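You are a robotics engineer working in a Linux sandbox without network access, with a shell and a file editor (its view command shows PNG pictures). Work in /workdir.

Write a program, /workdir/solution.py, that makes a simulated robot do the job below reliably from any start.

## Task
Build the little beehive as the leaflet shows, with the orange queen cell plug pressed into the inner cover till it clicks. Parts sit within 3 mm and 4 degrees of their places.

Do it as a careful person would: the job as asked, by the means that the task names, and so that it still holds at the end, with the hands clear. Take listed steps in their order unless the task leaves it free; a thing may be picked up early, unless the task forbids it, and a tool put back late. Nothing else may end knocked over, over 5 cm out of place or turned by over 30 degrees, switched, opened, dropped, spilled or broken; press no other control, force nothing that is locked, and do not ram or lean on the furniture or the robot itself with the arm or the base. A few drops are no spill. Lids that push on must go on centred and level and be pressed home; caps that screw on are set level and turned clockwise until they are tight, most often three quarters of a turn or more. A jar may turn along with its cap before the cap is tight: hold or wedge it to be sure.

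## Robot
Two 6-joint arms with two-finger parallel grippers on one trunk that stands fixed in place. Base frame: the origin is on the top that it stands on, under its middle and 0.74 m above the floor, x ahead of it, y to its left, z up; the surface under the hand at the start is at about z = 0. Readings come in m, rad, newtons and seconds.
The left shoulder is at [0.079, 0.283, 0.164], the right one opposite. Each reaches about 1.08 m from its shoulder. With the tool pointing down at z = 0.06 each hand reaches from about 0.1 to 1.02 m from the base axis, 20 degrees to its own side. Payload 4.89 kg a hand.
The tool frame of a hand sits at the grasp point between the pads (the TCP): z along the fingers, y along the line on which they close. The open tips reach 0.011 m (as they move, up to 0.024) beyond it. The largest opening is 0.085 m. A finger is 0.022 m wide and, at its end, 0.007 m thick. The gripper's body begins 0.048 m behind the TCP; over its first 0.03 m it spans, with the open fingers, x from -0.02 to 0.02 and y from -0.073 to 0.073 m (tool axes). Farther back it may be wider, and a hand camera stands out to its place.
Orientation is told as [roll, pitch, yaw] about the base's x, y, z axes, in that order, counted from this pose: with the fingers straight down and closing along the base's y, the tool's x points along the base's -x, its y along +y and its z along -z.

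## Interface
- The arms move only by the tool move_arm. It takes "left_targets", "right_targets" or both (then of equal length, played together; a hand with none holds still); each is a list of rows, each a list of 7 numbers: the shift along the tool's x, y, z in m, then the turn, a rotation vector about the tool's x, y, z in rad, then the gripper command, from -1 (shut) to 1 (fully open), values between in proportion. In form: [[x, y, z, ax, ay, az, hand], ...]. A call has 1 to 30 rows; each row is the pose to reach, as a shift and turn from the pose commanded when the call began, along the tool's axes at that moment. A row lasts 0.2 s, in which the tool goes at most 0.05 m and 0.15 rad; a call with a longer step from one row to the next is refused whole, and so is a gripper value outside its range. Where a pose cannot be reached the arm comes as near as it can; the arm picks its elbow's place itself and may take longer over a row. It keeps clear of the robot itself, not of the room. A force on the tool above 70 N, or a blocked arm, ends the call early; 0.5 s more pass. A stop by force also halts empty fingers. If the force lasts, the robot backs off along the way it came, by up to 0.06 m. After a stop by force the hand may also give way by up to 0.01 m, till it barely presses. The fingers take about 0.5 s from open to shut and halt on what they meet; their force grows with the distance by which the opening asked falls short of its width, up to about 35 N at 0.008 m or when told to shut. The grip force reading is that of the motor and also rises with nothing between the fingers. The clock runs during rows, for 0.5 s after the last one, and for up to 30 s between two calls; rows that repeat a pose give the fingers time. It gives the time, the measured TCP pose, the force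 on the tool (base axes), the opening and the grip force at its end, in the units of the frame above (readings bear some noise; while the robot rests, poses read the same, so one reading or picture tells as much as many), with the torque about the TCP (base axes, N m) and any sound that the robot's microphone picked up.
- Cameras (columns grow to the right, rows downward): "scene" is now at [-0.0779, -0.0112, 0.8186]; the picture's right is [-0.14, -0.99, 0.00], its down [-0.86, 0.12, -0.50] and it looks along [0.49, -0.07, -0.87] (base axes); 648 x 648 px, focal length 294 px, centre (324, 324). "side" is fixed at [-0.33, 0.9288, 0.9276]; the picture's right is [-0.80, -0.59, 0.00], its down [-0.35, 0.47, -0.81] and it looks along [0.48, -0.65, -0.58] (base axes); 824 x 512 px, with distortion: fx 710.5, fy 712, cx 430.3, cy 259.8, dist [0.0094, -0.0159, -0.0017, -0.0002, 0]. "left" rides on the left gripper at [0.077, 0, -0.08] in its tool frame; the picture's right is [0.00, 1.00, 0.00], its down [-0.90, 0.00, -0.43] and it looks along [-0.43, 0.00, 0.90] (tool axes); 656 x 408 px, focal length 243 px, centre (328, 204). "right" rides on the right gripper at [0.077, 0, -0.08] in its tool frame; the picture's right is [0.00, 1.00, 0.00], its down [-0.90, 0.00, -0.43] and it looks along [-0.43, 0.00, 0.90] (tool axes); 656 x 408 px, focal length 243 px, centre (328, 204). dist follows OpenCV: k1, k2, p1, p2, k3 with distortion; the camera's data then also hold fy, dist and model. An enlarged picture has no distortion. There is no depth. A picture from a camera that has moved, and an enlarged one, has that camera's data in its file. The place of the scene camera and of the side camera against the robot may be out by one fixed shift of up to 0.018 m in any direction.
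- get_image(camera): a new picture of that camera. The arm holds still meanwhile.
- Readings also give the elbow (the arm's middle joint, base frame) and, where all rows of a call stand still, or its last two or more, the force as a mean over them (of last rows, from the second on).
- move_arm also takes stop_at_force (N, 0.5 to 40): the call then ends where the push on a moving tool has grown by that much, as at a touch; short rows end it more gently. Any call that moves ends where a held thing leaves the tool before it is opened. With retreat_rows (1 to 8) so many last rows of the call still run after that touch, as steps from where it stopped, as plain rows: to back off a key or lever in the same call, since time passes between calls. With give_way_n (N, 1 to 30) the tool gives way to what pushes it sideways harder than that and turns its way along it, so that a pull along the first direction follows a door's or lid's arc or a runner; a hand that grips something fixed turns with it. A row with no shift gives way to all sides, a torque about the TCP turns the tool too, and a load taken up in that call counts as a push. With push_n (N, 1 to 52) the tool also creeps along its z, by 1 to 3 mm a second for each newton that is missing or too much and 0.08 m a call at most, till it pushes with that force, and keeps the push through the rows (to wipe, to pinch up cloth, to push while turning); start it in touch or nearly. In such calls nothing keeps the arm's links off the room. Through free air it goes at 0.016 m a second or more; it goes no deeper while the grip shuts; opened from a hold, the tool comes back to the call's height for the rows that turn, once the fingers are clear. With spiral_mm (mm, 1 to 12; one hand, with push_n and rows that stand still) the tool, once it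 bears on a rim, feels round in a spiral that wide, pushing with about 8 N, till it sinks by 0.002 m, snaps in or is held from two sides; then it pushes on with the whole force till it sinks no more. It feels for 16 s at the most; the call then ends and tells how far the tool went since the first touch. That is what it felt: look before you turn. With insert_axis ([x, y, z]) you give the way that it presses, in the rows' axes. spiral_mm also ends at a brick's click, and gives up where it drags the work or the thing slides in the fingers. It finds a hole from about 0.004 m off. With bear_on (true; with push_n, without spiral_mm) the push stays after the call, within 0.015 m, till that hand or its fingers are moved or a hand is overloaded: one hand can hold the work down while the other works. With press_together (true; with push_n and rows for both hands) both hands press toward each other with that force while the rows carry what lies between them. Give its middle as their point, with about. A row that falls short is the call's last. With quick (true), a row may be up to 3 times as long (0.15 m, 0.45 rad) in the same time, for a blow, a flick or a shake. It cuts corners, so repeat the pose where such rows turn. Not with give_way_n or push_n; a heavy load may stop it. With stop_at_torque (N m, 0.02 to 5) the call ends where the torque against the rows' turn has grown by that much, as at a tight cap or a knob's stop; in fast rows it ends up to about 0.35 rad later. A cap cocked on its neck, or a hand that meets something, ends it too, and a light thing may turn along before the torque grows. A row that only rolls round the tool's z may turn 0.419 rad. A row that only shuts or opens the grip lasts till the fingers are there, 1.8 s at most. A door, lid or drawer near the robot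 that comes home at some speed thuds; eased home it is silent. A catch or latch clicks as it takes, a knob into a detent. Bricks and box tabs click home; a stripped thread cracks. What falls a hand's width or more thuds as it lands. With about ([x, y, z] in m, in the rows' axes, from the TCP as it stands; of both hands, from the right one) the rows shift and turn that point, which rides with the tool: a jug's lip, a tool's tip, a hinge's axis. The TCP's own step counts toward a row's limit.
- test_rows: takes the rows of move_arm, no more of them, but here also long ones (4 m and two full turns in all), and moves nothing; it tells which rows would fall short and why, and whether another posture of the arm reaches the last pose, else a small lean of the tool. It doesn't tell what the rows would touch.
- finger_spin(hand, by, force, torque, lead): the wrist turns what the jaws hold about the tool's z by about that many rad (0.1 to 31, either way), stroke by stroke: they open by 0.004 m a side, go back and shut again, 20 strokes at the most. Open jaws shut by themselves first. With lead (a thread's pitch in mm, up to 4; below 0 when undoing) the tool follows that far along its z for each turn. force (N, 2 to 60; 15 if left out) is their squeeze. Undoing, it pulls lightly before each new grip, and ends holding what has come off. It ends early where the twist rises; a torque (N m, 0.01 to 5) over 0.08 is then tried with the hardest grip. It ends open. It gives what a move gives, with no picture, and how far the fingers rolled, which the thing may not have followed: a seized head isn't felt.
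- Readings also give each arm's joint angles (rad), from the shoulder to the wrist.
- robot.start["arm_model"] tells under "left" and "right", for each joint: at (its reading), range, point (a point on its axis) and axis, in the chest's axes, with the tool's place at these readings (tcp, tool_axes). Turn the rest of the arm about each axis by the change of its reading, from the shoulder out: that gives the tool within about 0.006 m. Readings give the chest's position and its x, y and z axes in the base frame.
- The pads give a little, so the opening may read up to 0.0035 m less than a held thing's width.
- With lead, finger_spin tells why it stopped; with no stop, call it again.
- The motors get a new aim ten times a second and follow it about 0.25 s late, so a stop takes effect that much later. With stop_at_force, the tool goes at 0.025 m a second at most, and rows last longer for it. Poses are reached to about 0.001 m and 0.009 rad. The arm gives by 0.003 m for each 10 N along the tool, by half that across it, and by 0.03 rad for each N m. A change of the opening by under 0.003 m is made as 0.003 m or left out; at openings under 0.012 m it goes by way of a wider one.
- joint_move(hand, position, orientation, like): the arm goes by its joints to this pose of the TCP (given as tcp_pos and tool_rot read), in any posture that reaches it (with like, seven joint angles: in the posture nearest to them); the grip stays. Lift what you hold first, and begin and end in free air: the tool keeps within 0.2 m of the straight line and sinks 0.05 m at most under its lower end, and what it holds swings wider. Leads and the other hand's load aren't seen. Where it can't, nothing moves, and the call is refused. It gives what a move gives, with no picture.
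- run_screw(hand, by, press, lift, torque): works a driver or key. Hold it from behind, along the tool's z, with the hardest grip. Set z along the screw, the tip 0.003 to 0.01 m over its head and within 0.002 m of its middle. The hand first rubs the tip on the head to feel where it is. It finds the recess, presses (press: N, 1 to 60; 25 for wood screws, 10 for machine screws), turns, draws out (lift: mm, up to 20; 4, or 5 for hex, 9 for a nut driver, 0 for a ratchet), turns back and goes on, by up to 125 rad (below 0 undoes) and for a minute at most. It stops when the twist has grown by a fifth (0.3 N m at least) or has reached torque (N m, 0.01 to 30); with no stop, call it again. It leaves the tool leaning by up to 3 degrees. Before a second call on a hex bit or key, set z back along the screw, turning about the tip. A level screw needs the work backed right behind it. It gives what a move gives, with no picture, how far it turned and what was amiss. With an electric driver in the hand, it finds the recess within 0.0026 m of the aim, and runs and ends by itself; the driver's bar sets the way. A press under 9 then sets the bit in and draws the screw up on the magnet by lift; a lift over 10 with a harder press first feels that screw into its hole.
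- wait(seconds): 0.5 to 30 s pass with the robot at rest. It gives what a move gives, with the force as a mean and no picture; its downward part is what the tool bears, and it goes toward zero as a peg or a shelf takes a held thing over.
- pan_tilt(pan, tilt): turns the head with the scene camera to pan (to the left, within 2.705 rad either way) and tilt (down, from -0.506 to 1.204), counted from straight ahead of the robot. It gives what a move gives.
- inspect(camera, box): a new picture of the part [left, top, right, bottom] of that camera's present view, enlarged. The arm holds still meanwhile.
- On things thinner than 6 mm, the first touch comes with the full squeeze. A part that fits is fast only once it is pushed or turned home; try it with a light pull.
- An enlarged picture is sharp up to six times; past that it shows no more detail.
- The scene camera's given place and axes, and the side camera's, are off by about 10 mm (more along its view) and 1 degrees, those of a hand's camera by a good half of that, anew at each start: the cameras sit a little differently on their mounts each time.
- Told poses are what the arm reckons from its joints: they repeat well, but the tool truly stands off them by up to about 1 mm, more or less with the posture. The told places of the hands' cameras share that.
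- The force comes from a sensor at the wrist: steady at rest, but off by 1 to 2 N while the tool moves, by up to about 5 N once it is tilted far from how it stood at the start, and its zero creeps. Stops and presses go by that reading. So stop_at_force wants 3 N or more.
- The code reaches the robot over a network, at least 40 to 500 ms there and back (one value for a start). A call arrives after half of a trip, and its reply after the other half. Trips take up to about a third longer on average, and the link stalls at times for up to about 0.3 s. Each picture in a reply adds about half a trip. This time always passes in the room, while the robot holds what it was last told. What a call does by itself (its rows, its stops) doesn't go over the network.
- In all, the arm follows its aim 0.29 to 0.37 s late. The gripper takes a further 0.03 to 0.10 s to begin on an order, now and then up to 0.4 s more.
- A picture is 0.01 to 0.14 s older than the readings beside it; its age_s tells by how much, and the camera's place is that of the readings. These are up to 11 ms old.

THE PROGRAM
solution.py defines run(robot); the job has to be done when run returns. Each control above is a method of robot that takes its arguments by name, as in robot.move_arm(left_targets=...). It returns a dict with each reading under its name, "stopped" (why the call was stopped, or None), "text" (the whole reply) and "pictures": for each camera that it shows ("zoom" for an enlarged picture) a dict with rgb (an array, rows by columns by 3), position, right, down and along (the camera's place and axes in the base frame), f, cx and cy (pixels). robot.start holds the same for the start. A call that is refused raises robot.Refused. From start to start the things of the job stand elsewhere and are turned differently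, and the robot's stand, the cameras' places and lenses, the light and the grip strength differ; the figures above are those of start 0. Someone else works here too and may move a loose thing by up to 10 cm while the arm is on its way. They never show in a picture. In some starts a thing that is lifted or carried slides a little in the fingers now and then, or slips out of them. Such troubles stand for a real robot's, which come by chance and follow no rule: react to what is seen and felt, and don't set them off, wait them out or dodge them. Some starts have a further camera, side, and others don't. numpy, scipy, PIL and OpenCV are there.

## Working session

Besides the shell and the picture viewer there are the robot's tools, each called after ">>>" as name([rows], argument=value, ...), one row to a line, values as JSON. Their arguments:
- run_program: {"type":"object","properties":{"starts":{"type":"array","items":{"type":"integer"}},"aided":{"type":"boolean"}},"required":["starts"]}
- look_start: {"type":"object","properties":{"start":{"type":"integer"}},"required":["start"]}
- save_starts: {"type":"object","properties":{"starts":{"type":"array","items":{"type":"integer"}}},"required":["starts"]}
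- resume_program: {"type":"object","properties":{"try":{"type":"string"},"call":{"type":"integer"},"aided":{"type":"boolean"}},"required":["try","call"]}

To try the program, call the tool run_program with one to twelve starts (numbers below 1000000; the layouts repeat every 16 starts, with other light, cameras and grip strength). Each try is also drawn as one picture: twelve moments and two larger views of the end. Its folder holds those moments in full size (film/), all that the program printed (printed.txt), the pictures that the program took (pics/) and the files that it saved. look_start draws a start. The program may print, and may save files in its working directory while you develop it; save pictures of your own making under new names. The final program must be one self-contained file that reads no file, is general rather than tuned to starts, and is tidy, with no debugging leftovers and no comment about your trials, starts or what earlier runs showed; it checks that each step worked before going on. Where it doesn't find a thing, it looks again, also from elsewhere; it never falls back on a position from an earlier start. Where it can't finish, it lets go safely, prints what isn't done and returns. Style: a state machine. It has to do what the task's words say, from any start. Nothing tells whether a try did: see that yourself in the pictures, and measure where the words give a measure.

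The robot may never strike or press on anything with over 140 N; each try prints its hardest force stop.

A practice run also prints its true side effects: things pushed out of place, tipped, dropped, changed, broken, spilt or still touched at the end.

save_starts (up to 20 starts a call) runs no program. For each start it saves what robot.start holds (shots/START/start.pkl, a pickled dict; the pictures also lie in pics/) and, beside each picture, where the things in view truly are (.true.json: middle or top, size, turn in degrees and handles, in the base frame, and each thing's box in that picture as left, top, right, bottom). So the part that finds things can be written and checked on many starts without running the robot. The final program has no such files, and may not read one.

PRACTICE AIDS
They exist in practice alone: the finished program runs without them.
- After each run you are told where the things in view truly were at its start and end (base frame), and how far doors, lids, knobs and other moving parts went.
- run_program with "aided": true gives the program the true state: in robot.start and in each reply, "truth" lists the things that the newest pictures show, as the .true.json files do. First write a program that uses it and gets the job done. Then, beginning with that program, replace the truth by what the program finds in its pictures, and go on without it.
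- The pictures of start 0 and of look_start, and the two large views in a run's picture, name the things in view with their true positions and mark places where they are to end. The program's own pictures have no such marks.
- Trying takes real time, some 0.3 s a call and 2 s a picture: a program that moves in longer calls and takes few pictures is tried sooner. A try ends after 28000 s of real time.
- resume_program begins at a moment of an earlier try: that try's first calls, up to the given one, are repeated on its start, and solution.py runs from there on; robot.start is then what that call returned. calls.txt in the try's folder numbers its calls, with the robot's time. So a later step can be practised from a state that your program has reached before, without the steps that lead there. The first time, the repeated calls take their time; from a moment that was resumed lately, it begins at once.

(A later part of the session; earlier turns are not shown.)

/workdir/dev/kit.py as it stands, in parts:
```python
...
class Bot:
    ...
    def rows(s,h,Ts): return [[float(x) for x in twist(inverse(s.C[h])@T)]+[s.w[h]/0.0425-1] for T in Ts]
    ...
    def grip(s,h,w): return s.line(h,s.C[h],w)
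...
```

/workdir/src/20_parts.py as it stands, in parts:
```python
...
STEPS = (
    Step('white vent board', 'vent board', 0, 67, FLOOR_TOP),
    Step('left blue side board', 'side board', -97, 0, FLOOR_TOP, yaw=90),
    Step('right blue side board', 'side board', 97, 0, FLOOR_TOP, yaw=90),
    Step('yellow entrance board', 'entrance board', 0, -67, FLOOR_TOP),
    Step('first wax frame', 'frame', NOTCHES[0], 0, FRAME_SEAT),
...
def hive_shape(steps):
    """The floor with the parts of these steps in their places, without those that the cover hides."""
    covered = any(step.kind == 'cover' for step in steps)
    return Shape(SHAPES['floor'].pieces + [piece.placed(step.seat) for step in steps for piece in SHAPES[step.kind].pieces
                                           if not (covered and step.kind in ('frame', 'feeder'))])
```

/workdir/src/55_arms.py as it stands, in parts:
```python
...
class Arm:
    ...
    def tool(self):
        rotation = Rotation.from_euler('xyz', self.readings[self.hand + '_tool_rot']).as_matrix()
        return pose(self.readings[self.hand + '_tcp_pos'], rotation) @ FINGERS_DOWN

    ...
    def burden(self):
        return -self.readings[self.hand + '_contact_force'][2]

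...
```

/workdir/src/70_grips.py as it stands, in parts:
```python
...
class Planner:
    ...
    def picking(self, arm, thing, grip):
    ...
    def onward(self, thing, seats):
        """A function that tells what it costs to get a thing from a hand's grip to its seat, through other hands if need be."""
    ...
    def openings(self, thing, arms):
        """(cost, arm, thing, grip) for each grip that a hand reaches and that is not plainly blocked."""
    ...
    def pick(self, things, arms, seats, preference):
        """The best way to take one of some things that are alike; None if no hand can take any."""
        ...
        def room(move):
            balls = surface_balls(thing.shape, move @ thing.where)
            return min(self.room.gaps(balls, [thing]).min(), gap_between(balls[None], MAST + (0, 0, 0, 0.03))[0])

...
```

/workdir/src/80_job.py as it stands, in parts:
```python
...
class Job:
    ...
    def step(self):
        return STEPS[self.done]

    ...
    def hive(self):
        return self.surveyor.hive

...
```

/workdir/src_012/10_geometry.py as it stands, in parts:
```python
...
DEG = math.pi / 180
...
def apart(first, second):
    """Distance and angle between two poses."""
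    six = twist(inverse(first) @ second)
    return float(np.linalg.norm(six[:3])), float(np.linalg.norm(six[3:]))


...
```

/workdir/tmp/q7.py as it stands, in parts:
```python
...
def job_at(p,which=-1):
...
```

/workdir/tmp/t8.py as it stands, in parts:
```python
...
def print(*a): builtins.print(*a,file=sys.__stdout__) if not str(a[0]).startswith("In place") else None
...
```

```bash
cd /workdir && cat src/70_grips*
```

```text
# ---------------------------------------------------------------- grips, and choosing among them

Grip = collections.namedtuple('Grip', 'tool entry width opening release flaw')
Plan = collections.namedtuple('Plan', 'cost arm thing grip')
X, Y = np.eye(3)[:2]
LEANS = (0, -15, 15, -30, 30, -45, 45, -60, 60)
APPROACH, HOVER, HANDOVER = 0.07, 0.172, 3.0
PLUG_PROUD = 0.008


def pinches(rims, inward, across, width, depth, play=10, release=7, leans=LEANS, flaw=0.0, slant=0):
    """Grips that close along `across` and reach inward from points on a part's rim; the first point is the best.

    Sizes are in mm and angles in degrees. Each finger stands off by `play` on its way in and by `release` on its way out.
    With a slant the hand enters across the rim, and the part swings into line with the fingers as it is lifted.
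    """
    axes = pose(rotation=np.c_[np.cross(across, inward), across, inward])
    side, opening = math.copysign(MM, slant), width + 2 * play + abs(slant) / 45 * (depth + width)
    askew = shift(y=-side * width / 2) @ turn(x=slant * DEG) @ shift(y=side * (opening / 2 - play))
    grips = []
    for lean, flip in itertools.product(leans, (0, math.pi)):
        reach = (depth / 2 - 11 * abs(math.sin(lean * DEG))) / math.cos(lean * DEG) * MM - tip_of(width * MM)
        hand = shift(z=depth / 2 * MM) @ turn(y=lean * DEG) @ shift(z=reach) @ turn(z=flip)
        for rim in np.array(rims, float):
            base = shift(*rim * MM) @ axes
            grips.append(Grip(base @ hand, base @ askew @ hand, width * MM, opening * MM, (width + 2 * release) * MM,
                              flaw + np.linalg.norm(rim - rims[0]) / 45 + abs(lean) / 45))
    return grips


def board_grips(kind):
    half = SHAPES[kind].high[0] / MM
    along, few = [x for x in (0, -20, 20, -40, 40, -80, 80) if abs(x) < half], (0, -35, 35)
    grips = pinches([(x, 0, BOARD_HEIGHT) for x in along], -UP, Y, 8, 36)
    grips += pinches([(x, 0, BOARD_HEIGHT) for x in along], -UP, Y, 8, 20, play=4, leans=few, flaw=1.5)
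    grips += pinches([(x, 0, 0) for x in (0, -40, 40)], UP, Y, 8, 24, leans=few, flaw=1)
    for side in (-1, 1):
        grips += pinches([(side * half, 0, z) for z in (60, 25, 90)], -side * X, Y, 8, 22, leans=few, flaw=1)
        if kind != 'side board':
            grips += pinches([(x, 4 * side, 114) for x in (0, -40, 40)], -side * Y, X, 16, 7, 4, 4, (0,), flaw=2)
    return grips


def hanging_grips(kind):
    """Grips for the parts that hang by a top bar."""
    frame, few = kind == 'frame', (0, -35, 35)
    grips = []
    for depth, flaw in ((30, 0), (24, 0.2)) if frame else ((20, 0),):
        grips += pinches([(0, y, FRAME_HEIGHT) for y in (0, -20, 20, -40, 40)], -UP, X, 22, depth, 6, 3, flaw=flaw)
    width = 16 if frame else 30
    grips += pinches([(0, y, 0) for y in (0, -35, 35)], UP, X, width, 22, leans=few, flaw=1)
    for side in (-1, 1):
        grips += pinches([(0, side * 60, z) for z in (50, 22)], -side * Y, X, width, 22, leans=few, flaw=1)
        if frame:
            grips += pinches([(11 * side, y, 94) for y in (0, -30, 30)], -side * X, UP, 12, 7.5, 6, 6, (0, -12, 12), flaw=2)
            grips += pinches([(8 * side, y, 4) for y in (0, -30, 30)], -side * X, UP, 8, 5, 6, 6, (0,), flaw=3)
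            grips += [grip for end in (-1, 1) for grip in pinches([(11 * side, 71 * end, 94)], -side * X, UP, 12, 19, 6, 6, (0,), flaw=3)]
        else:
            grips += pinches([(15 * side, y, 38) for y in (0, -25, 25)], -side * X, UP, 76, 11, 4, 4, (0,), flaw=2)
    return grips


def cover_grips():
    grips = []
    for angle in np.arange(12) * math.pi / 12:
        across = math.cos(angle) * X + math.sin(angle) * Y
        grips += pinches([(0, 0, KNOB_TOP)], -UP, across, 22, 14, leans=(0, -15, 15, -30, 30))
    for side in (-1, 1):
        grips += pinches([(x, 79 * side, 9) for x in (0, -50, 50)], -side * Y, UP, 6, 15, leans=(0, -30, 30), flaw=1)
        grips += pinches([(109 * side, y, 9) for y in (0, -40, 40)], -side * X, UP, 6, 22, leans=(0, -30, 30), flaw=2)
    return grips


def roof_grips():
    grips = pinches([(x, 0, HANDLE_TOP) for x in (0, -12, 12)], -UP, Y, 18, 18, leans=LEANS[:7])
    grips += pinches([(0, 0, HANDLE_TOP)], -UP, X, 70, 18, 7, 7, LEANS[:5], flaw=1)
    for side in (-1, 1):
        grips += pinches([(x, 86 * side, 0) for x in (0, -50, 50)], UP, Y, 6, 30, leans=(0, -30, 30), flaw=1)
        grips += pinches([(116 * side, y, 0) for y in (0, -40, 40)], UP, X, 6, 30, leans=(0, -30, 30), flaw=1.5)
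    return grips


def plug_grips():
    """Pinches across the head, and across the stem for a plug that has to change hands."""
    grips = []
    for height, width, slants, flaw in ((37, 22, (45, 30, 60, 15, 0, 68, 75, 82, 90), 0), (14, 11.5, (90, 120, 150, 180), 5)):
        for roll, slant, flip in itertools.product(np.arange(8) * math.pi / 4, slants, (0, math.pi)):
            tool = (shift(z=height * MM) @ turn(z=roll) @ turn(y=math.pi - slant * DEG)
                    @ shift(z=5.5 * MM - tip_of(width * MM)) @ turn(z=flip))
            grips.append(Grip(tool, tool, width * MM, (width + 18) * MM, (width + 12) * MM, flaw + abs(slant - slants[0]) / 60))
    return grips


GRIPS = {**{kind: board_grips(kind) for kind in ('vent board', 'side board', 'entrance board')},
         'frame': hanging_grips('frame'), 'feeder': hanging_grips('feeder'),
         'cover': cover_grips(), 'roof': roof_grips(), 'plug': plug_grips()}


@functools.cache
def scoops(kind):
    """Slanting grips for a part that lies awkwardly. With a flat part they get one finger under its rim."""
    if kind == 'plug':
        return [grip._replace(entry=shift(z=37 * MM) @ turn(x=slant * DEG) @ shift(z=-37 * MM) @ grip.tool,
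                              opening=grip.opening + 0.006, flaw=grip.flaw + 2 + abs(slant) / 15)
                for grip in GRIPS[kind] if grip.width > 0.02 for slant in (-32, -18, 18, 32)]
    shares = np.array([0, -0.45, 0.45, -0.85, 0.85])
    if kind.endswith('board'):
        half = SHAPES[kind].high[0] / MM
        rims = [([(x, 0, z) for x in half * shares[kind == 'entrance board' and not z:]], inward, Y, 8) for z, inward in ((0, UP), (BOARD_HEIGHT, -UP))]
        rims += [([(side * half, 0, 61 + z) for z in 58 * shares], -side * X, Y, 8) for side in (-1, 1)]
    elif kind in ('frame', 'feeder'):
        width = 16 if kind == 'frame' else 30
        rims = [([(0, y, z) for y in 58 * shares], inward, X, across) for z, inward, across in ((0, UP, width), (FRAME_HEIGHT, -UP, 22))]
        rims += [([(0, side * 60, z) for z in (40, 15, 62)], -side * Y, X, width) for side in (-1, 1)]
    elif kind == 'cover':
        rims = [([(x, 79 * side, 9) for x in 109 * shares], -side * Y, UP, 6) for side in (-1, 1)]
    else:
        rims = []
    return [grip for rim, depth, slant in itertools.product(rims, (18, 10), (-45, -30, -17, 17, 30, 45))
            for grip in pinches(*rim, depth, 3, 7, (0, -30, 30), 3 + abs(slant) / 30 + (18 - depth) / 6, slant)]


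def way_in(tool):
    return np.array([tool @ shift(z=-APPROACH * share) for share in (1, 0.5, 0.2, 0)])


def way_down(kind, seat, held_at):
    """Tool poses from the hover down to where a part is let go, and on along the hand's way out."""
    tool = shift(z=PLUG_PROUD * (kind == 'plug')) @ seat @ held_at
    drop = HOVER - seat[2, 3] - PLUG_PROUD * (kind == 'plug')
    return np.array([shift(z=drop * share) @ tool for share in (1, 0.5, 0.15)] + list(way_in(tool)[::-1]))


class Planner:
    """Chooses hands, grips and handovers. It avoids tool poses at which something has gone wrong."""

    def __init__(self, room, random):
        self.room, self.random, self.mishaps = room, random, []

    def tightness(self, arm, tools, opening, skip=(), other=None, give=0.004):
        """A cost for leading a hand through some poses: the less room, the higher. Loose things may give a little."""
        joints = joints_for(arm.hand, tools)
        if not (np.isfinite(joints).all() and np.abs(joints - joints[0]).max() < 1.2):
            return math.inf
        upper, rest, hand, arms = self.room.slack(arm.hand, joints, opening, None, skip, other).min(axis=0)
        if min(upper, rest, hand + give, arms - 0.003) < 0:
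            return math.inf
        if other is None and SIDES[arm.hand] * tools[0][1, 3] < 0:
            if next(arm.other.refuges(whole_arm(arm.hand, joints[[0, -1]], opening)), None) is None:
                return math.inf
        leeway = np.minimum(joints - JOINT_LOW, JOINT_HIGH - joints).min()
        repeats = sum(min(1.0, 0.08 / (3 * distance + angle / 4 + 1e-3)) for culprit, mishap in self.mishaps if culprit is arm
                      for distance, angle in [apart(mishap, tools[-1])])
        return (np.interp(hand, (-0.004, 0, 0.001, 0.003), (6, 1, 0.2, 0)) + np.interp(min(upper, rest), (0, 0.015), (0.5, 0))
                + np.interp(leeway, (0, 0.12), (0.5, 0)) + repeats)

    def picking(self, arm, thing, grip):
        tool = thing.where @ grip.entry
        if arm.other.load is thing:
            giver = whole_arm(arm.other.hand, arm.other.joints, arm.other.grip.release)
            shut = self.tightness(arm, [tool], grip.width, skip=[thing], other=arm.other.balls)
            return max(shut, self.tightness(arm, way_in(tool), grip.opening, other=giver))
        cost = self.tightness(arm, way_in(tool), grip.opening)
        if cost < math.inf:
            cost += self.tightness(arm, [shift(z=rise) @ tool for rise in (0.025, 0.05)], grip.width, skip=[thing])
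        return cost

    def seating(self, arm, thing, grip, seat):
        way = way_down(thing.kind, seat, grip.tool)
        cost = self.tightness(arm, way[:4], grip.width, [thing], give=0)
        return max(cost, self.tightness(arm, way[3:], grip.release, [thing], give=0.001)) if cost < math.inf else cost

    def placing(self, arm, thing, grip, seats):
        """The cost of seating a thing that is held by a grip, and the best of the seats."""
        joints = joints_for(arm.hand, seats @ grip.tool)
        options = [(0.3 * np.linalg.norm((row - REST)[3:] * JOINT_LEVER[3:]), seat) for row, seat in zip(joints, seats) if np.isfinite(row).all()]
        return cheapest(options, functools.partial(self.seating, arm, thing, grip)) or (math.inf, None)

    def burden(self, thing):
        """A cost for a thing that lies under another."""
        lifted = np.array([surface_balls(thing.shape, shift(z=rise) @ thing.where) for rise in (0.008, 0.016, 0.028, 0.04)])
        racks = [other for other in self.room.things if other.kind in RACKS]
        return np.interp(self.room.gaps(lifted, [thing] + racks).min(), (-0.003, -0.001), (8, 0))

    def takers(self, kind, grip):
        """The grips by which the other hand could take a thing that one hand holds by this grip."""
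        def solid(opening):
            return np.vstack([hand_balls(round(opening / MM))[::2], rod((0, 0, -0.15), (0, 0, -0.25), 0.06)])

        holding, releasing = (balls_at(grip.tool[None], solid(opening))[0] for opening in (grip.width, grip.release))
        return [taker for taker in GRIPS[kind]
                if gap_between(balls_at(way_in(taker.tool)[::3], solid(taker.opening)), releasing).min() > 0.006
                and gap_between(balls_at(taker.tool[None], solid(taker.width)), holding)[0] > 0.005]

    def onward(self, thing, seats):
        """A function that tells what it costs to get a thing from a hand's grip to its seat, through other hands if need be."""
        known = {}

        def direct(arm, grip):
            if (arm, id(grip)) not in known:
                known[arm, id(grip)] = self.placing(arm, thing, grip, seats)[0]
            return known[arm, id(grip)]

        def cost(arm, grip, handovers=True):
            if direct(arm, grip) < math.inf or not handovers:
                return direct(arm, grip)
            after = cheapest([(taker.flaw, taker) for taker in self.takers(thing.kind, grip)], functools.partial(direct, arm.other))
            return HANDOVER + min(after[0] if after else math.inf, HANDOVER + 2)

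        return cost

    def openings(self, thing, arms):
        """(cost, arm, thing, grip) for each grip that a hand reaches and that is not plainly blocked."""
        grips, options = GRIPS[thing.kind] + ([] if any(arm.other.load for arm in arms) else scoops(thing.kind)), []
        entries = thing.where @ np.array([grip.entry for grip in grips])
        for arm in arms:
            joints = joints_for(arm.hand, entries)
            efforts = 0.3 * np.linalg.norm((joints - REST) * JOINT_LEVER, axis=1) + 7 * max(0, -SIDES[arm.hand] * thing.middle[1])
            for opening in {grip.opening for grip in grips}:
                chosen = np.flatnonzero(np.isfinite(efforts) & [grip.opening == opening for grip in grips])
                balls = balls_at(entries[chosen], hand_balls(round(opening / MM))[::3])
                roomy = np.minimum(self.room.gaps(balls, [thing], 0.001), balls[..., 2] - balls[..., 3]).min(axis=1) > -0.004
                options += [(grips[k].flaw + efforts[k], arm, thing, grips[k]) for k in chosen[roomy]]
        return options

    def pick(self, things, arms, seats, preference):
        """The best way to take one of some things that are alike; None if no hand can take any."""
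        onward, options = self.onward(things[0], seats), []
        for thing in things:
            base = self.burden(thing) + preference(thing)
            options += [(base + cost, *rest) for cost, *rest in self.openings(thing, arms)]
        for handovers in (False, True):
            def surcharge(arm, thing, grip):
                cost = self.picking(arm, thing, grip)
                return cost + onward(arm, grip, handovers) if cost < math.inf else cost

            choice = cheapest(options, surcharge)
            if choice and (handovers or choice[0] - preference(choice[2]) < 2 * HANDOVER):
                return Plan(*choice)
        return None

    def roomier(self, thing):
        """A shift over the table that gives a thing more room round it; None if it is hemmed in."""
        def room(move):
            balls = surface_balls(thing.shape, move @ thing.where)
            return min(self.room.gaps(balls, [thing]).min(), gap_between(balls[None], MAST + (0, 0, 0, 0.03))[0])

        def surcharge(move):
            return 0 if min(map(room, between(np.eye(4), move, 0.01))) > min(0, room(np.eye(4))) - 0.002 else math.inf

        moves = [shift(*xy) for xy in self.random.uniform(-0.08, 0.08, (100, 2)) if math.hypot(*xy) > 0.03]
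        choice = cheapest([(0.1 * np.linalg.norm(move[:2, 3]) + 0.1 * abs(move[0, 3] + thing.middle[0] - 0.35) - room(move), move)
                           for move in moves], surcharge, 100)
        return choice and choice[1]

    def dragging(self, thing, move, arms):
        """A hand, and a pose in which its shut fingers bear on the top of a thing and can shift it; None if there is none."""
        spots = apply(thing.where, thing.shape.face_points)
        spot = min(spots, key=lambda spot: np.linalg.norm((spot - thing.middle)[:2]) - 2 * spot[2])
        leans = np.c_[self.random.normal(size=(400, 2)) * 0.35, np.zeros(400)]
        tools = (from_twist(np.c_[np.tile(spot, (400, 1)), leans]) @ turns(2, self.random.uniform(-math.pi, math.pi, 400))
                 @ FINGERS_DOWN @ shift(z=-tip_of(0)))
        efforts = {arm: 3 * np.linalg.norm(leans, axis=1) + np.linalg.norm((joints_for(arm.hand, tools) - REST) * JOINT_LEVER, axis=1) for arm in arms}
        choice = cheapest([(effort, arm, tool) for arm in arms for effort, tool in zip(efforts[arm], tools) if np.isfinite(effort)],
                          lambda arm, tool: self.tightness(arm, [*way_in(tool), *way_in(move @ tool)[::-1]], 0, [thing], give=0), 400)
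        return choice and choice[1:]

    def meeting(self, giver, seats):
        """Joints at which a hand can offer its load to the other; None if there are none."""
        thing, taker, count = giver.load, giver.other, 6000
        places = self.random.uniform((0.28, -0.2, 0.3), (0.52, 0.2, 0.48), (count, 3))
        poses = from_twist(np.c_[places, Rotation.random(count, self.random).as_rotvec()]) @ shift(*-thing.shape.middle)
        offers = joints_for(giver.hand, poses @ giver.grip.tool)
        poses, offers = poses[np.isfinite(offers[:, 0])], offers[np.isfinite(offers[:, 0])]
        lever = (poses[:, :3, :3] @ (thing.shape.middle - apply(giver.grip.tool, (0, 0, 0.015))))
        strain = 8 * np.linalg.norm(lever[:, :2], axis=1) + 4 * np.maximum(0, lever[:, 2]) + np.linalg.norm((offers - REST) * JOINT_LEVER, axis=1)
        onward = self.onward(thing, seats)

        @functools.cache
        def offering(k):
            spare = self.room.slack(giver.hand, offers[k], giver.width, giver.load_balls, [thing])[0]
            return whole_arm(giver.hand, offers[k], giver.grip.release) if (spare >= (0, 0.01, 0.04, 0.04)).all() else None

        def surcharge(grip, choices):
            efforts = strain + np.linalg.norm((joints_for(taker.hand, poses @ grip.tool) - REST) * JOINT_LEVER, axis=1)
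            for k in np.argsort(efforts)[:min(12, np.isfinite(efforts).sum())]:
                if offering(k) is not None and self.tightness(taker, way_in(poses[k] @ grip.tool), grip.opening, skip=[thing], other=offering(k)) < 0.4:
                    choices.append(offers[k])
                    return 0.5 * efforts[k] + onward(taker, grip)
            return math.inf

        choice = cheapest([(grip.flaw, grip, []) for grip in self.takers(thing.kind, giver.grip)], surcharge)
        return choice[2][0] if choice else None
```

```bash
cd /workdir && cat src/80_job*
```

```text
# ---------------------------------------------------------------- the job, as a state machine

MOST_SETBACKS, MOST_STATES_PER_STEP = 10, 120


class Job:
    """Each state is a method that gives the next state. A setback leads to `recover`."""

    def __init__(self, robot):
        self.robot, self.random, self.room = robot, np.random.default_rng(0), Room()
        readings = dict(robot.start)
        self.arms = {hand: Arm(robot, hand, readings, self.room, self.random) for hand in SIDES}
        for hand, arm in self.arms.items():
            arm.other = self.arms[OTHER[hand]]
        self.eyes = Eyes(robot, self.arms, self.room, self.random)
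        self.surveyor = Surveyor(self.eyes, self.arms, self.room, self.random)
        self.planner = Planner(self.room, self.random)
        self.done = self.setbacks = self.states = self.jams = self.presses = 0
        self.plan = self.seat = self.picked_at = self.unladen = None
        self.oriented = False
        self.troubles = (Setback, robot.Refused, ValueError)

    def run(self):
        state = self.get_bearings
        while state:
            self.states += 1
            try:
                state = state()
            except self.troubles as setback:
                print(f'Setback: {setback}')
                self.setbacks += 1
                state = self.recover
            if state and (self.setbacks > MOST_SETBACKS or self.states > MOST_STATES_PER_STEP):
                state = self.give_up()

    @property
    def step(self):
        return STEPS[self.done]

    @property
    def hive(self):
        return self.surveyor.hive

    @property
    def seats(self):
        return self.hive.where @ self.step.variants

    @property
    def holder(self):
        return next((arm for arm in self.arms.values() if arm.load), None)

    # ---- states

    def get_bearings(self):
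        views = self.surveyor.get_bearings()
        self.oriented = True
        self.surveyor.survey([step.kind for step in STEPS], views)
        return self.choose

    def choose(self):
        """Ticks off a part that sits in its place, or decides how to take the next one."""
        if self.done == len(STEPS):
            return self.finish
        things = [thing for thing in self.room.things if thing.kind == self.step.kind]
        for thing in things:
            aside, above, angle = self._misfit(thing)
            if thing.kind == 'plug' and aside < 0.008 and above < 0.022 and angle < 20 * DEG:
                self.plan = Plan(0, None, thing, None)
                return self._tick_off(thing) if self.presses > 1 and above < 0.003 else self.press
            if self._sits(thing):
                return self._tick_off(thing)
        if not things:
            raise Setback(f'the {self.step.name} is not to be seen')
        if self.step.kind == 'plug':
            things[0].where = squared_up(things[0].where)
        self.plan = self.planner.pick(things, self.arms.values(), self.seats, lambda thing: -20 * self._on_hive(thing))
        lying = [thing for thing in things if thing.corners[:, 2].max() < 0.07]
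        if lying and (self.plan is None or self.plan.thing in lying and len(self.planner.mishaps) > 2):
            self.plan = Plan(0, None, lying[self.setbacks % len(lying)], None)
            return self.examine
        if self.plan is None:
            raise Setback(f'no hand can take the {self.step.name} as it stands')
        return self.reach

    def examine(self):
        """Looks closely at a part that no hand seems able to take."""
        thing = self.plan.thing
        return self.choose if self._measure_anew(thing, self.surveyor.close_views(thing)) > 0.005 else self.drag

    def drag(self):
        """Draws a part that cannot be taken where it lies to a roomier place, under the tips of the shut fingers."""
        thing = self.plan.thing
        self.planner.mishaps.clear()
        move = self.planner.roomier(thing)
        choice = None if move is None else self.planner.dragging(thing, move, self.arms.values())
        if choice is None:
            raise Setback(f'no hand can take or shift the {self.step.name} as it lies')
        arm, tool = choice
        arm.other.rest()
        self._go(arm, tool @ shift(z=-APPROACH), 0)
        arm.line(tool @ shift(z=-0.015), 0.012)
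        arm.line(tool @ shift(z=0.003), 0.003, stop_at_force=TOUCH)
        arm.line(shift(z=-0.002) @ arm.tool)
        arm.line(move @ arm.tool, 0.005, stop_at_force=3 * TOUCH)
        arm.line(arm.tool @ shift(z=-APPROACH), 0.012)
        self.room.things.remove(thing)
        raise Setback(f'the {self.step.name} had to be shifted')

    def reach(self):
        """Brings the open hand before the part and makes sure that the part is still there."""
        _, arm, thing, grip = self.plan
        way = way_in(thing.where @ grip.entry)
        if not arm.other.load:
            self._post_watcher(arm, thing, grip, self.planner.placing(arm, thing, grip, self.seats)[1], way)
        self._go(arm, way[0], grip.opening)
        views = self.eyes.views_of(samples(thing, self.hive) if self._on_hive(thing) else samples(thing), 0.035)
        if self._measure_anew(thing, views) > 0.008 or self._sits(thing) or self.planner.picking(arm, thing, grip) > self.plan.cost + 21:
            return self.take_over if arm.other.load else self.choose
        return self.grasp

    def grasp(self):
        _, arm, thing, grip = self.plan
        self.unladen, following = arm.burden, self.draw_out if self._on_hive(thing) else self.lift
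        way = way_in(thing.where @ grip.entry)
        arm.line(way[0])
        arm.line(way[1], 0.012)
        if arm.line(way[-1], 0.004, stop_at_force=TOUCH):
            if apart(arm.tool, way[-1])[0] > 0.004:
                self._back_out(arm, way[-1], f'the fingers met something on their way to the {self.step.name}')
            arm.line(arm.tool @ shift(z=-0.001))
        held_at = grip.tool @ shift(z=(inverse(way[-1]) @ arm.tool)[2, 3])
        arm.set_opening(0)
        if not -0.0045 < arm.width - grip.width < 0.003 + 0.03 * apart(grip.entry, grip.tool)[1]:
            arm.set_opening(max(grip.opening, min(WIDEST, arm.width + 0.008)))
            self._back_out(arm, way[-1], f'the fingers did not close on the {self.step.name}')
        arm.load, arm.hold, arm.grip = thing, inverse(held_at), grip._replace(tool=held_at)
        if arm.other.load:
            self._let_go(arm.other)
            return self.carry
        self.picked_at = thing.where
        return following

    def draw_out(self):
        """Lifts a part a little way off the hive, and feels whether the hive comes along."""
        arm = self.holder
        down = arm.tool
        arm.line(shift(z=0.02) @ down, 0.004)
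        arm.settle()
        if arm.burden - self.unladen > WEIGHTS.get(arm.load.kind, 1.3) + 2:
            arm.line(down, 0.003)
            self._let_go(arm)
            self.planner.mishaps.append((arm, down))
            raise Setback(f'the {self.step.name} sticks in the hive')
        return self.lift

    def lift(self):
        """Lifts the part straight up, over the tops of the others if the arm has the room."""
        arm = self.holder
        tools = np.array([shift(z=rise) @ arm.tool for rise in np.arange(0.01, max(0.03, HOVER - arm.load.bottom), 0.01)])
        joints = joints_for(arm.hand, tools)
        possible = np.isfinite(joints[:, 0])
        possible[possible] = (self.room.slack(arm.hand, joints[possible], arm.width, None, [arm.load], arm.other.balls) > (0, 0, 0, 0.01)).all(axis=1)
        possible[:4] = True
        tools = tools[:np.argmin([*possible, False])]
        arm.follow([*tools[:3], *tools[3:][::-2][::-1]])
        return self.carry

    def carry(self):
        """Takes the part over its place, with the other hand's camera watching."""
        arm = self.holder
        self.seat = self.planner.placing(arm, arm.load, arm.grip, self.seats)[1]
        if self.seat is None:
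            return self.offer
        self._post_watcher(arm, arm.load, arm.grip, self.seat)
        self._go(arm, way_down(arm.load.kind, self.seat, arm.grip.tool)[0])
        return self.align

    def offer(self):
        """Holds the part out to the other hand, since this grip cannot seat it."""
        arm = self.holder
        joints = self.planner.meeting(arm, self.seats)
        if joints is None:
            raise Setback(f'the {self.step.name} cannot change hands')
        arm.other.rest()
        self._go(arm, links(arm.hand, joints)[-1][0])
        self.eyes.go_and_see(arm.other, samples(arm.load), askance(arm.load.middle, arm.tool[:3, 1]))
        self.surveyor.measure_hold(arm, self.eyes.views_of(samples(arm.load), 0.05))
        return self.take_over

    def take_over(self):
        arm = self.holder
        self.plan = self.planner.pick([arm.load], [arm.other], self.seats, lambda thing: 0)
        return self.reach if self.plan else self.offer

    def align(self):
        """Measures the part against the hive and corrects, till little is left to correct."""
        arm = self.holder
        self._measure_load(arm)
        self.seat = self._nearest_seat(arm.load)
        hover = way_down(arm.load.kind, self.seat, arm.grip.tool)[0]
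        distance, angle = apart(arm.tool, hover)
        if angle > 60 * DEG or self.planner.seating(arm, arm.load, arm.grip, self.seat) == math.inf:
            return self.carry
        arm.line(hover, 0.02)
        return self.align if distance > 0.02 or angle > 7 * DEG else self.lower

    def lower(self):
        """Lowers the part by feel; one that stops short is lifted and aligned again."""
        arm, plug = self.holder, self.step.kind == 'plug'
        goal = way_down(arm.load.kind, self.seat, arm.grip.tool)[3]
        if self.jams:
            goal = shift(*self.random.normal(size=2) * 0.0004 * min(self.jams, 3)) @ goal
        heights = [arm.tool[2, 3] - goal[2, 3]]
        while heights[-1] > (0.001 if plug else -0.006):
            bottom = heights[-1] + self.seat[2, 3]
            heights.append(heights[-1] - (0.0025 if 0.125 < bottom < 0.15 or heights[-1] < 0.03 else 0.005))
        arm.follow([shift(z=height) @ goal for height in heights[1:]], stop_at_force=TOUCH + 2 * min(self.jams, 3))
        if arm.tool[2, 3] - goal[2, 3] > (0.008 if plug else 0.003):
            self._measure_load(arm)
            if self._misfit(arm.load)[1] > {'plug': PLUG_PROUD + 0.008, 'cover': 0.003}.get(self.step.kind, 0.003 + 0.005 * (self.jams > 0)):
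                self.jams += 1
                arm.line(shift(z=HOVER - arm.load.bottom) @ arm.tool, 0.01)
                return self.align
        return self.release

    def release(self):
        arm = self.holder
        self.plan, self.presses = Plan(0, arm, arm.load, arm.grip), 0
        self._let_go(arm)
        return self.check

    def press(self):
        """Presses the plug with the tips of the shut fingers till it clicks."""
        plug, options = self.plan.thing, []
        flush = self.hive.where @ self.step.seat @ shift(z=PLUG_TOP * MM)
        for arm, yaw, lean in itertools.product(self.arms.values(), np.arange(12) * math.pi / 6, (0, 10, 20)):
            tool = flush @ turn(z=yaw) @ turn(y=lean * DEG) @ FINGERS_DOWN @ shift(z=-tip_of(0))
            joints = joints_for(arm.hand, tool)[0]
            if np.isfinite(joints).all():
                options.append((lean / 5 + np.linalg.norm((joints - arm.joints) * JOINT_LEVER), arm, tool))
        choice = cheapest(options, lambda arm, tool: self.planner.tightness(arm, [shift(z=0.05) @ tool, tool], 0, skip=[plug]))
        if choice is None:
            raise Setback('no hand can press the plug')
        _, arm, tool = choice
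        arm.other.rest()
        self._go(arm, shift(z=0.05) @ tool, 0)
        arm.line(shift(z=self._misfit(plug)[1] + 0.008) @ tool, 0.01)
        for force in (22, 36):
            arm.line(shift(z=-0.018) @ tool, 0.002, stop_at_force=force)
            clicked = arm.heard_click
            arm.line(shift(z=0.006) @ arm.tool)
            if clicked:
                break
        self.presses += 1
        following = self._tick_off(plug) if clicked else self.check
        arm.line(shift(z=0.07) @ tool)
        arm.set_opening(WIDEST)
        return following

    def check(self):
        """Measures the part that has just been let go."""
        self._measure_anew(self.plan.thing, self.eyes.views_of(samples(self.plan.thing, self.hive)))
        return self.choose

    def recover(self):
        """Looks at everything again and goes on from what is found."""
        if not self.oriented:
            return self.get_bearings
        if self.done == len(STEPS):
            return self.finish
        self.surveyor.survey([step.kind for step in STEPS[self.done:]])
        return self.carry if self.holder else self.choose

    def finish(self):
        if not rest_both(self.arms):
            raise Setback('the hands cannot get clear')
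        print('The hive is built.')

    def give_up(self):
        """Puts down what is held, takes the hands clear and tells what is left."""
        for action in (self._put_back, functools.partial(rest_both, self.arms)):
            try:
                action()
            except self.troubles as setback:
                print(f'Setback: {setback}')
        print('Not done:', ', '.join(step.name for step in STEPS[self.done:]) or 'taking the hands clear')

    # ---- helpers of the states

    def _nearest_seat(self, thing):
        return min(self.seats, key=lambda seat: apart(seat, thing.where)[1])

    def _misfit(self, thing):
        """How far a thing is beside and above the present step's place, and how far it is turned from it."""
        seat = self._nearest_seat(thing)
        offset = thing.middle - apply(seat, thing.shape.middle)
        angle = math.acos(min(1.0, thing.where[2, 2])) if thing.kind == 'plug' else apart(seat, thing.where)[1]
        return math.hypot(*offset[:2]), offset[2], angle

    def _sits(self, thing):
        aside, above, angle = self._misfit(thing)
        return math.hypot(aside, above) < 0.0027 and angle < 3.5 * DEG

    def _on_hive(self, thing):
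        return not self.holder and self.hive.shape.box.depth(apply(inverse(self.hive.where), thing.middle * (1, 1, 0) + (0, 0, 0.05))) < 0

    def _measure_anew(self, thing, views):
        """Measures a part, held or loose; gives how far it is from where it was thought to be."""
        before, seat = thing.corners, None
        if self._on_hive(thing):
            self.surveyor.locate_hive(views)
            for view in views:
                self.surveyor.square_with_hive(view)
            seat = self._nearest_seat(thing)
        if self.holder:
            self.surveyor.measure_hold(self.holder, views)
        else:
            self.surveyor.measure(thing, views, *freedom(thing.kind, 0.006), seat)
            thing.where = squared_up(thing.where) if thing.kind == 'plug' else thing.where
        return np.linalg.norm(thing.corners - before, axis=1).max()

    def _tick_off(self, thing):
        print(f'In place: {self.step.name}')
        self.room.things.remove(thing)
        self.done += 1
        self.hive.shape = hive_shape(STEPS[:self.done])
        self.setbacks = self.states = self.jams = 0
        self.planner.mishaps.clear()
        return self.choose

    def _go(self, arm, tool, opening=None):
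        """Travels to a tool pose. If need be the other arm makes way, and this one draws back first to let it."""
        joints = joints_for(arm.hand, tool)[0]
        if np.isfinite(joints).all():
            if arm.travel(joints, opening):
                return
            for retreat in (False, True):
                if retreat:
                    arm.rest()
                if (arm.other.load or arm.other.make_way(joints)) and arm.travel(joints, opening):
                    return
        self.planner.mishaps += [(arm, tool)] * 3
        raise Setback(f'the {arm.hand} arm finds no way')

    def _post_watcher(self, arm, thing, grip, seat, way=()):
        """Takes the other hand out of this one's way, to where it sees the part over the hive from the side."""
        down = way_down(thing.kind, seat, grip.tool)[::3] if seat is not None else []
        joints = joints_for(arm.hand, [*down, *way[::3]])
        clear_of = whole_arm(arm.hand, joints[np.isfinite(joints[:, 0])], grip.opening)
        if seat is None:
            self.eyes.go_and_see(arm.other, samples(thing), likeness([]), clear_of=clear_of)
            return
        hovering = thing.at(down[0] @ inverse(grip.tool))
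        self.eyes.go_and_see(arm.other, samples(hovering, self.hive), askance(hovering.middle, down[0][:3, 1]), (0.3, 0.42),
                             np.vstack([clear_of, surface_balls(thing.shape, hovering.where)]), whole_arm(arm.hand, joints[0], grip.width))

    def _measure_load(self, arm):
        views = self.eyes.views_of(samples(arm.load, self.hive))
        self.surveyor.measure_hold(arm, views)
        self.surveyor.locate_hive(views)

    def _back_out(self, arm, tool, reason):
        self.planner.mishaps.append((arm, tool))
        arm.line(tool @ shift(z=-APPROACH), 0.012)
        raise Setback(reason)

    def _let_go(self, arm):
        arm.load = None
        arm.set_opening(arm.grip.release)
        arm.line(arm.tool @ shift(z=-APPROACH), 0.012)

    def _put_back(self):
        arm = self.holder
        if arm:
            joints = joints_for(arm.hand, shift(z=0.06) @ self.picked_at @ arm.grip.tool)[0]
            if np.isfinite(joints).all():
                arm.travel(joints)
            arm.line(shift(z=-arm.load.bottom - 0.005) @ arm.tool, 0.004, stop_at_force=TOUCH)
            self._let_go(arm)


def run(robot):
    Job(robot).run()
```

```bash
cd /workdir && cat tmp/q7.py && cat dev/fk.sh && ls && ls tries 2>/dev/null | tail -30
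```

```text
# offline pick plans at the last recorded survey of some runs
exec(open('/workdir/dev/fake.py').read().split("if __name__")[0])
exec(open('/workdir/dev/ev.py').read().split("if __name__")[0].split("read())",1)[1])
def job_at(p,which=-1):
    r=Run('runs/'+p); e=[e for e in r.EV if e['name']=='_take_stock'][which]; A=r.setup(e['after'])
    if all(t.kind!='cell block' for t in A):
        e0=[e for e in r.EV if e['name']=='_take_stock'][0]; t=[t for t in r.truth(e0['views']) if t['name']=='cell block'][0]
        A.append(Thing('cell block',shift(*t['centre'][:2])@turn(z=t['yaw']*DEG)))
    d=dict(r.L[0][2]); d['pictures']={n:pic(c) for n,c in d['pictures'].items()}
    last=[x[2] for x in r.L[:e['at']+1] if 'left_tcp_pos' in x[2]][-1]; d.update({k:v for k,v in last.items() if k!='pictures'})
    F=Fake(d); job=F.job=Job(F); job.room.things=A; job.done=e['after']['done']; job.surveyor.hive=[t for t in A if t.kind=='floor'][0]
    y=job.hive.middle[1]; job.room.side_walls=(min(y-.66,-.5),max(y+.66,.5))
    return job
if __name__=='__main__':
  for p in sys.argv[1:]:
    job=job_at(p); k=job.step.kind
    t=min([t for t in job.room.things if t.kind==k],key=lambda t:abs(t.where[2,2])+t.middle[2]*5)
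    if k=='plug': t.where=squared_up(t.where)
    t0=time.process_time(); O=job.planner.openings(t,job.arms.values()); t1=time.process_time()
    plan=job.planner.pick([t],job.arms.values(),job.seats,lambda t:0); t2=time.process_time()
    ok=sum(job.planner.picking(*o[1:])<math.inf for o in O)
    print(p,k,t.middle,len(O),ok,'cpu %.1f %.1f'%(t1-t0,t2-t1),plan and (round(plan.cost,1),plan.arm.hand,round(plan.grip.flaw,1),round(apart(plan.grip.entry,plan.grip.tool)[1]/DEG),round(job.planner.picking(*plan[1:]),1),(t.where@plan.grip.entry)[:3,2]))
#!/bin/bash
export OMP_NUM_THREADS=1; cd /workdir
(python dev/fake.py $1 > tmp/o1.txt 2>&1 & python dev/fake.py $2 > tmp/o2.txt 2>&1; wait); cat tmp/o1.txt tmp/o2.txt | grep -v '^    {}' | sed -E 's/[a-z]+ ?:[lr] c[01]\.[0-9] f0\.[0-9]( \| )?//g; s/cpu \{[^}]*\}//' | grep -v '^ *$' | cut -c1-330
__pycache__
backup
build.sh
dev
mos.py
pics
runs
shots
show.py
solution.py
src
src_012
start0
tile.py
tmp
```

```bash
cd /workdir && export OMP_NUM_THREADS=1 && cat > tmp/q40.py <<'EOF'
exec(open('/workdir/tmp/q7.py').read().split("if __name__=='__main__':\n  for p in")[0])
p=sys.argv[1]; done=int(sys.argv[2])
job=job_at(p,0)
# remove earlier parts
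for k in range(done):
    t=[t for t in job.room.things if t.kind==STEPS[k].kind]
    t=t[int(sys.argv[3]) if len(t)>1 and len(sys.argv)>3 else 0]
    job.room.things.remove(t)
job.done=done; job.hive.shape=hive_shape(STEPS[:done])
print([(t.kind,np.round(t.middle,3).tolist()) for t in job.room.things])
for t in [t for t in job.room.things if t.kind==job.step.kind]:
    O=job.planner.openings(t,job.arms.values()); onward=job.planner.onward(t,job.seats)
    O.sort(key=lambda o:o[0]); rows=[]
    for c,arm,th,g in O[:400]:
        pk=job.planner.picking(arm,th,g)
        if pk<math.inf:
            on=onward(arm,g,False)
            rows.append((c+pk+min(on,100),c,pk,on,arm.hand,g.flaw,apart(g.entry,g.tool)[1]/DEG,g.tool[:3,3],g.tool[:3,2],g.opening))
    rows.sort(key=lambda r:r[0])
    print(t.kind,t.middle,len(O),'burden',job.planner.burden(t))
    for r in rows[:14]: print('  %.1f c%.1f pk%.1f on%.1f %s flaw%.1f slant%.0f'%r[:7],np.round(r[7],3),np.round(r[8],2),round(r[9],3))
    plan=job.planner.pick([t],job.arms.values(),job.seats,lambda t:0)
    print('plan',plan and (round(plan.cost,1),plan.arm.hand,plan.grip.flaw))
EOF
python tmp/q40.py 037_start177 1; python tmp/q40.py 037_start177 2; grep -n "def cheapest" -A22 src/10*
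```

```text
[('floor', [0.418, 0.192, 0.068]), ('roof', [0.566, -0.123, 0.034]), ('feeder', [0.394, -0.225, 0.051]), ('side board', [0.234, 0.495, 0.068]), ('side board', [0.276, 0.487, 0.069]), ('entrance board', [0.32, 0.479, 0.069]), ('cover', [0.496, 0.456, 0.014]), ('frame', [0.182, -0.023, 0.058]), ('frame', [0.176, 0.022, 0.058]), ('frame', [0.189, -0.069, 0.058]), ('plug', [0.11, 0.175, 0.01]), ('cell block', [0.226, 0.17, 0.017])]
side board [0.23 0.5  0.07] 553 burden 0.0
  3.9 c3.8 pk0.0 on0.1 left flaw3.6 slant17 [0.   0.   0.13] [ 0.  0. -1.] 0.024
  3.9 c3.8 pk0.0 on0.1 left flaw3.6 slant17 [0.   0.   0.13] [ 0.  0. -1.] 0.024
  4.5 c4.4 pk0.0 on0.1 left flaw4.2 slant17 [-0.03  0.    0.13] [ 0.  0. -1.] 0.024
  4.5 c4.4 pk0.0 on0.1 left flaw4.2 slant17 [-0.03  0.    0.13] [ 0.  0. -1.] 0.024
  4.6 c4.5 pk0.1 on0.0 left flaw4.2 slant17 [-0.01  0.    0.13] [ 0.5   0.   -0.87] 0.024
  4.6 c4.4 pk0.1 on0.0 left flaw4.2 slant17 [0.01 0.   0.13] [-0.5   0.   -0.87] 0.024
  4.7 c4.4 pk0.2 on0.1 left flaw4.2 slant17 [0.03 0.   0.13] [ 0.  0. -1.] 0.024
  4.7 c4.4 pk0.2 on0.1 left flaw4.2 slant17 [0.03 0.   0.13] [ 0.  0. -1.] 0.024
  4.7 c4.4 pk0.1 on0.1 left flaw4.2 slant17 [0.01 0.   0.13] [-0.5   0.   -0.87] 0.024
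  4.7 c4.5 pk0.1 on0.1 left flaw4.2 slant17 [-0.01  0.    0.13] [ 0.5   0.   -0.87] 0.024
  5.1 c5.0 pk0.0 on0.0 left flaw4.8 slant17 [0.04 0.   0.13] [-0.5   0.   -0.87] 0.024
  5.1 c5.1 pk0.0 on0.0 left flaw4.8 slant17 [0.02 0.   0.13] [ 0.5   0.   -0.87] 0.024
  5.2 c5.0 pk0.0 on0.1 left flaw4.8 slant17 [0.04 0.   0.13] [-0.5   0.   -0.87] 0.024
  5.2 c5.1 pk0.0 on0.1 left flaw4.9 slant17 [0.   0.   0.14] [ 0.  0. -1.] 0.021
plan (np.float64(3.9), 'left', np.float64(3.5666666666666664))
side board [0.28 0.49 0.07] 408 burden 0.0
  0.8 c0.7 pk0.0 on0.1 left flaw0.4 slant0 [-0.02  0.    0.11] [ 0.  0. -1.] 0.028
  0.8 c0.7 pk0.0 on0.1 left flaw0.4 slant0 [-0.02  0.    0.11] [ 0.  0. -1.] 0.028
  0.9 c0.6 pk0.3 on0.1 left flaw0.3 slant0 [-0.    0.    0.11] [ 0.26  0.   -0.97] 0.028
  1.1 c1.0 pk0.1 on0.1 left flaw0.8 slant0 [0.02 0.   0.11] [ 0.26  0.   -0.97] 0.028
  1.2 c0.6 pk0.4 on0.1 left flaw0.3 slant0 [-0.    0.    0.11] [ 0.26  0.   -0.97] 0.028
  1.3 c1.0 pk0.1 on0.1 left flaw0.8 slant0 [0.02 0.   0.11] [ 0.26  0.   -0.97] 0.028
  1.4 c1.1 pk0.0 on0.3 left flaw0.9 slant0 [-0.04  0.    0.11] [ 0.  0. -1.] 0.028
  1.4 c1.2 pk0.0 on0.3 left flaw0.9 slant0 [-0.04  0.    0.11] [ 0.  0. -1.] 0.028
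  1.6 c1.0 pk0.5 on0.1 left flaw0.8 slant0 [-0.02  0.    0.11] [ 0.26  0.   -0.97] 0.028
  1.9 c1.5 pk0.0 on0.4 left flaw1.2 slant0 [0.04 0.   0.11] [ 0.26  0.   -0.97] 0.028
  1.9 c1.5 pk0.0 on0.5 left flaw1.2 slant0 [0.04 0.   0.11] [ 0.26  0.   -0.97] 0.028
  2.0 c1.0 pk0.9 on0.1 left flaw0.8 slant0 [-0.02  0.    0.11] [ 0.26  0.   -0.97] 0.028
  2.2 c1.4 pk0.8 on0.0 left flaw1.1 slant0 [0.01 0.   0.11] [ 0.5   0.   -0.87] 0.028
  2.3 c2.2 pk0.0 on0.1 left flaw1.9 slant0 [-0.02  0.    0.13] [ 0.  0. -1.] 0.016
plan (np.float64(0.8), 'left', np.float64(0.4444444444444444))
[('floor', [0.418, 0.192, 0.068]), ('roof', [0.566, -0.123, 0.034]), ('feeder', [0.394, -0.225, 0.051]), ('side board', [0.276, 0.487, 0.069]), ('entrance board', [0.32, 0.479, 0.069]), ('cover', [0.496, 0.456, 0.014]), ('frame', [0.182, -0.023, 0.058]), ('frame', [0.176, 0.022, 0.058]), ('frame', [0.189, -0.069, 0.058]), ('plug', [0.11, 0.175, 0.01]), ('cell block', [0.226, 0.17, 0.017])]
side board [0.28 0.49 0.07] 520 burden 0.0
  0.6 c0.6 pk0.0 on0.1 left flaw0.3 slant0 [-0.    0.    0.11] [ 0.26  0.   -0.97] 0.028
  0.8 c0.7 pk0.0 on0.1 left flaw0.4 slant0 [-0.02  0.    0.11] [ 0.  0. -1.] 0.028
  0.8 c0.7 pk0.0 on0.1 left flaw0.4 slant0 [-0.02  0.    0.11] [ 0.  0. -1.] 0.028
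  0.9 c0.6 pk0.2 on0.1 left flaw0.3 slant0 [-0.    0.    0.11] [ 0.26  0.   -0.97] 0.028
  0.9 c0.9 pk0.0 on0.0 left flaw0.7 slant0 [-0.01  0.    0.11] [ 0.5   0.   -0.87] 0.028
  1.1 c1.0 pk0.0 on0.1 left flaw0.8 slant0 [0.02 0.   0.11] [ 0.26  0.   -0.97] 0.028
  1.1 c1.0 pk0.0 on0.1 left flaw0.8 slant0 [-0.02  0.    0.11] [ 0.26  0.   -0.97] 0.028
  1.2 c1.0 pk0.0 on0.1 left flaw0.8 slant0 [0.02 0.   0.11] [ 0.26  0.   -0.97] 0.028
  1.4 c1.1 pk0.0 on0.3 left flaw0.9 slant0 [-0.04  0.    0.11] [ 0.  0. -1.] 0.028
  1.4 c1.2 pk0.0 on0.3 left flaw0.9 slant0 [-0.04  0.    0.11] [ 0.  0. -1.] 0.028
  1.5 c1.4 pk0.1 on0.0 left flaw1.1 slant0 [0.01 0.   0.11] [ 0.5   0.   -0.87] 0.028
  1.6 c1.0 pk0.4 on0.1 left flaw0.8 slant0 [-0.02  0.    0.11] [ 0.26  0.   -0.97] 0.028
  1.6 c1.4 pk0.1 on0.2 left flaw1.1 slant0 [-0.03  0.    0.11] [ 0.5   0.   -0.87] 0.028
  1.9 c1.5 pk0.0 on0.4 left flaw1.2 slant0 [0.04 0.   0.11] [ 0.26  0.   -0.97] 0.028
plan (np.float64(0.6), 'left', np.float64(0.3333333333333333))
```

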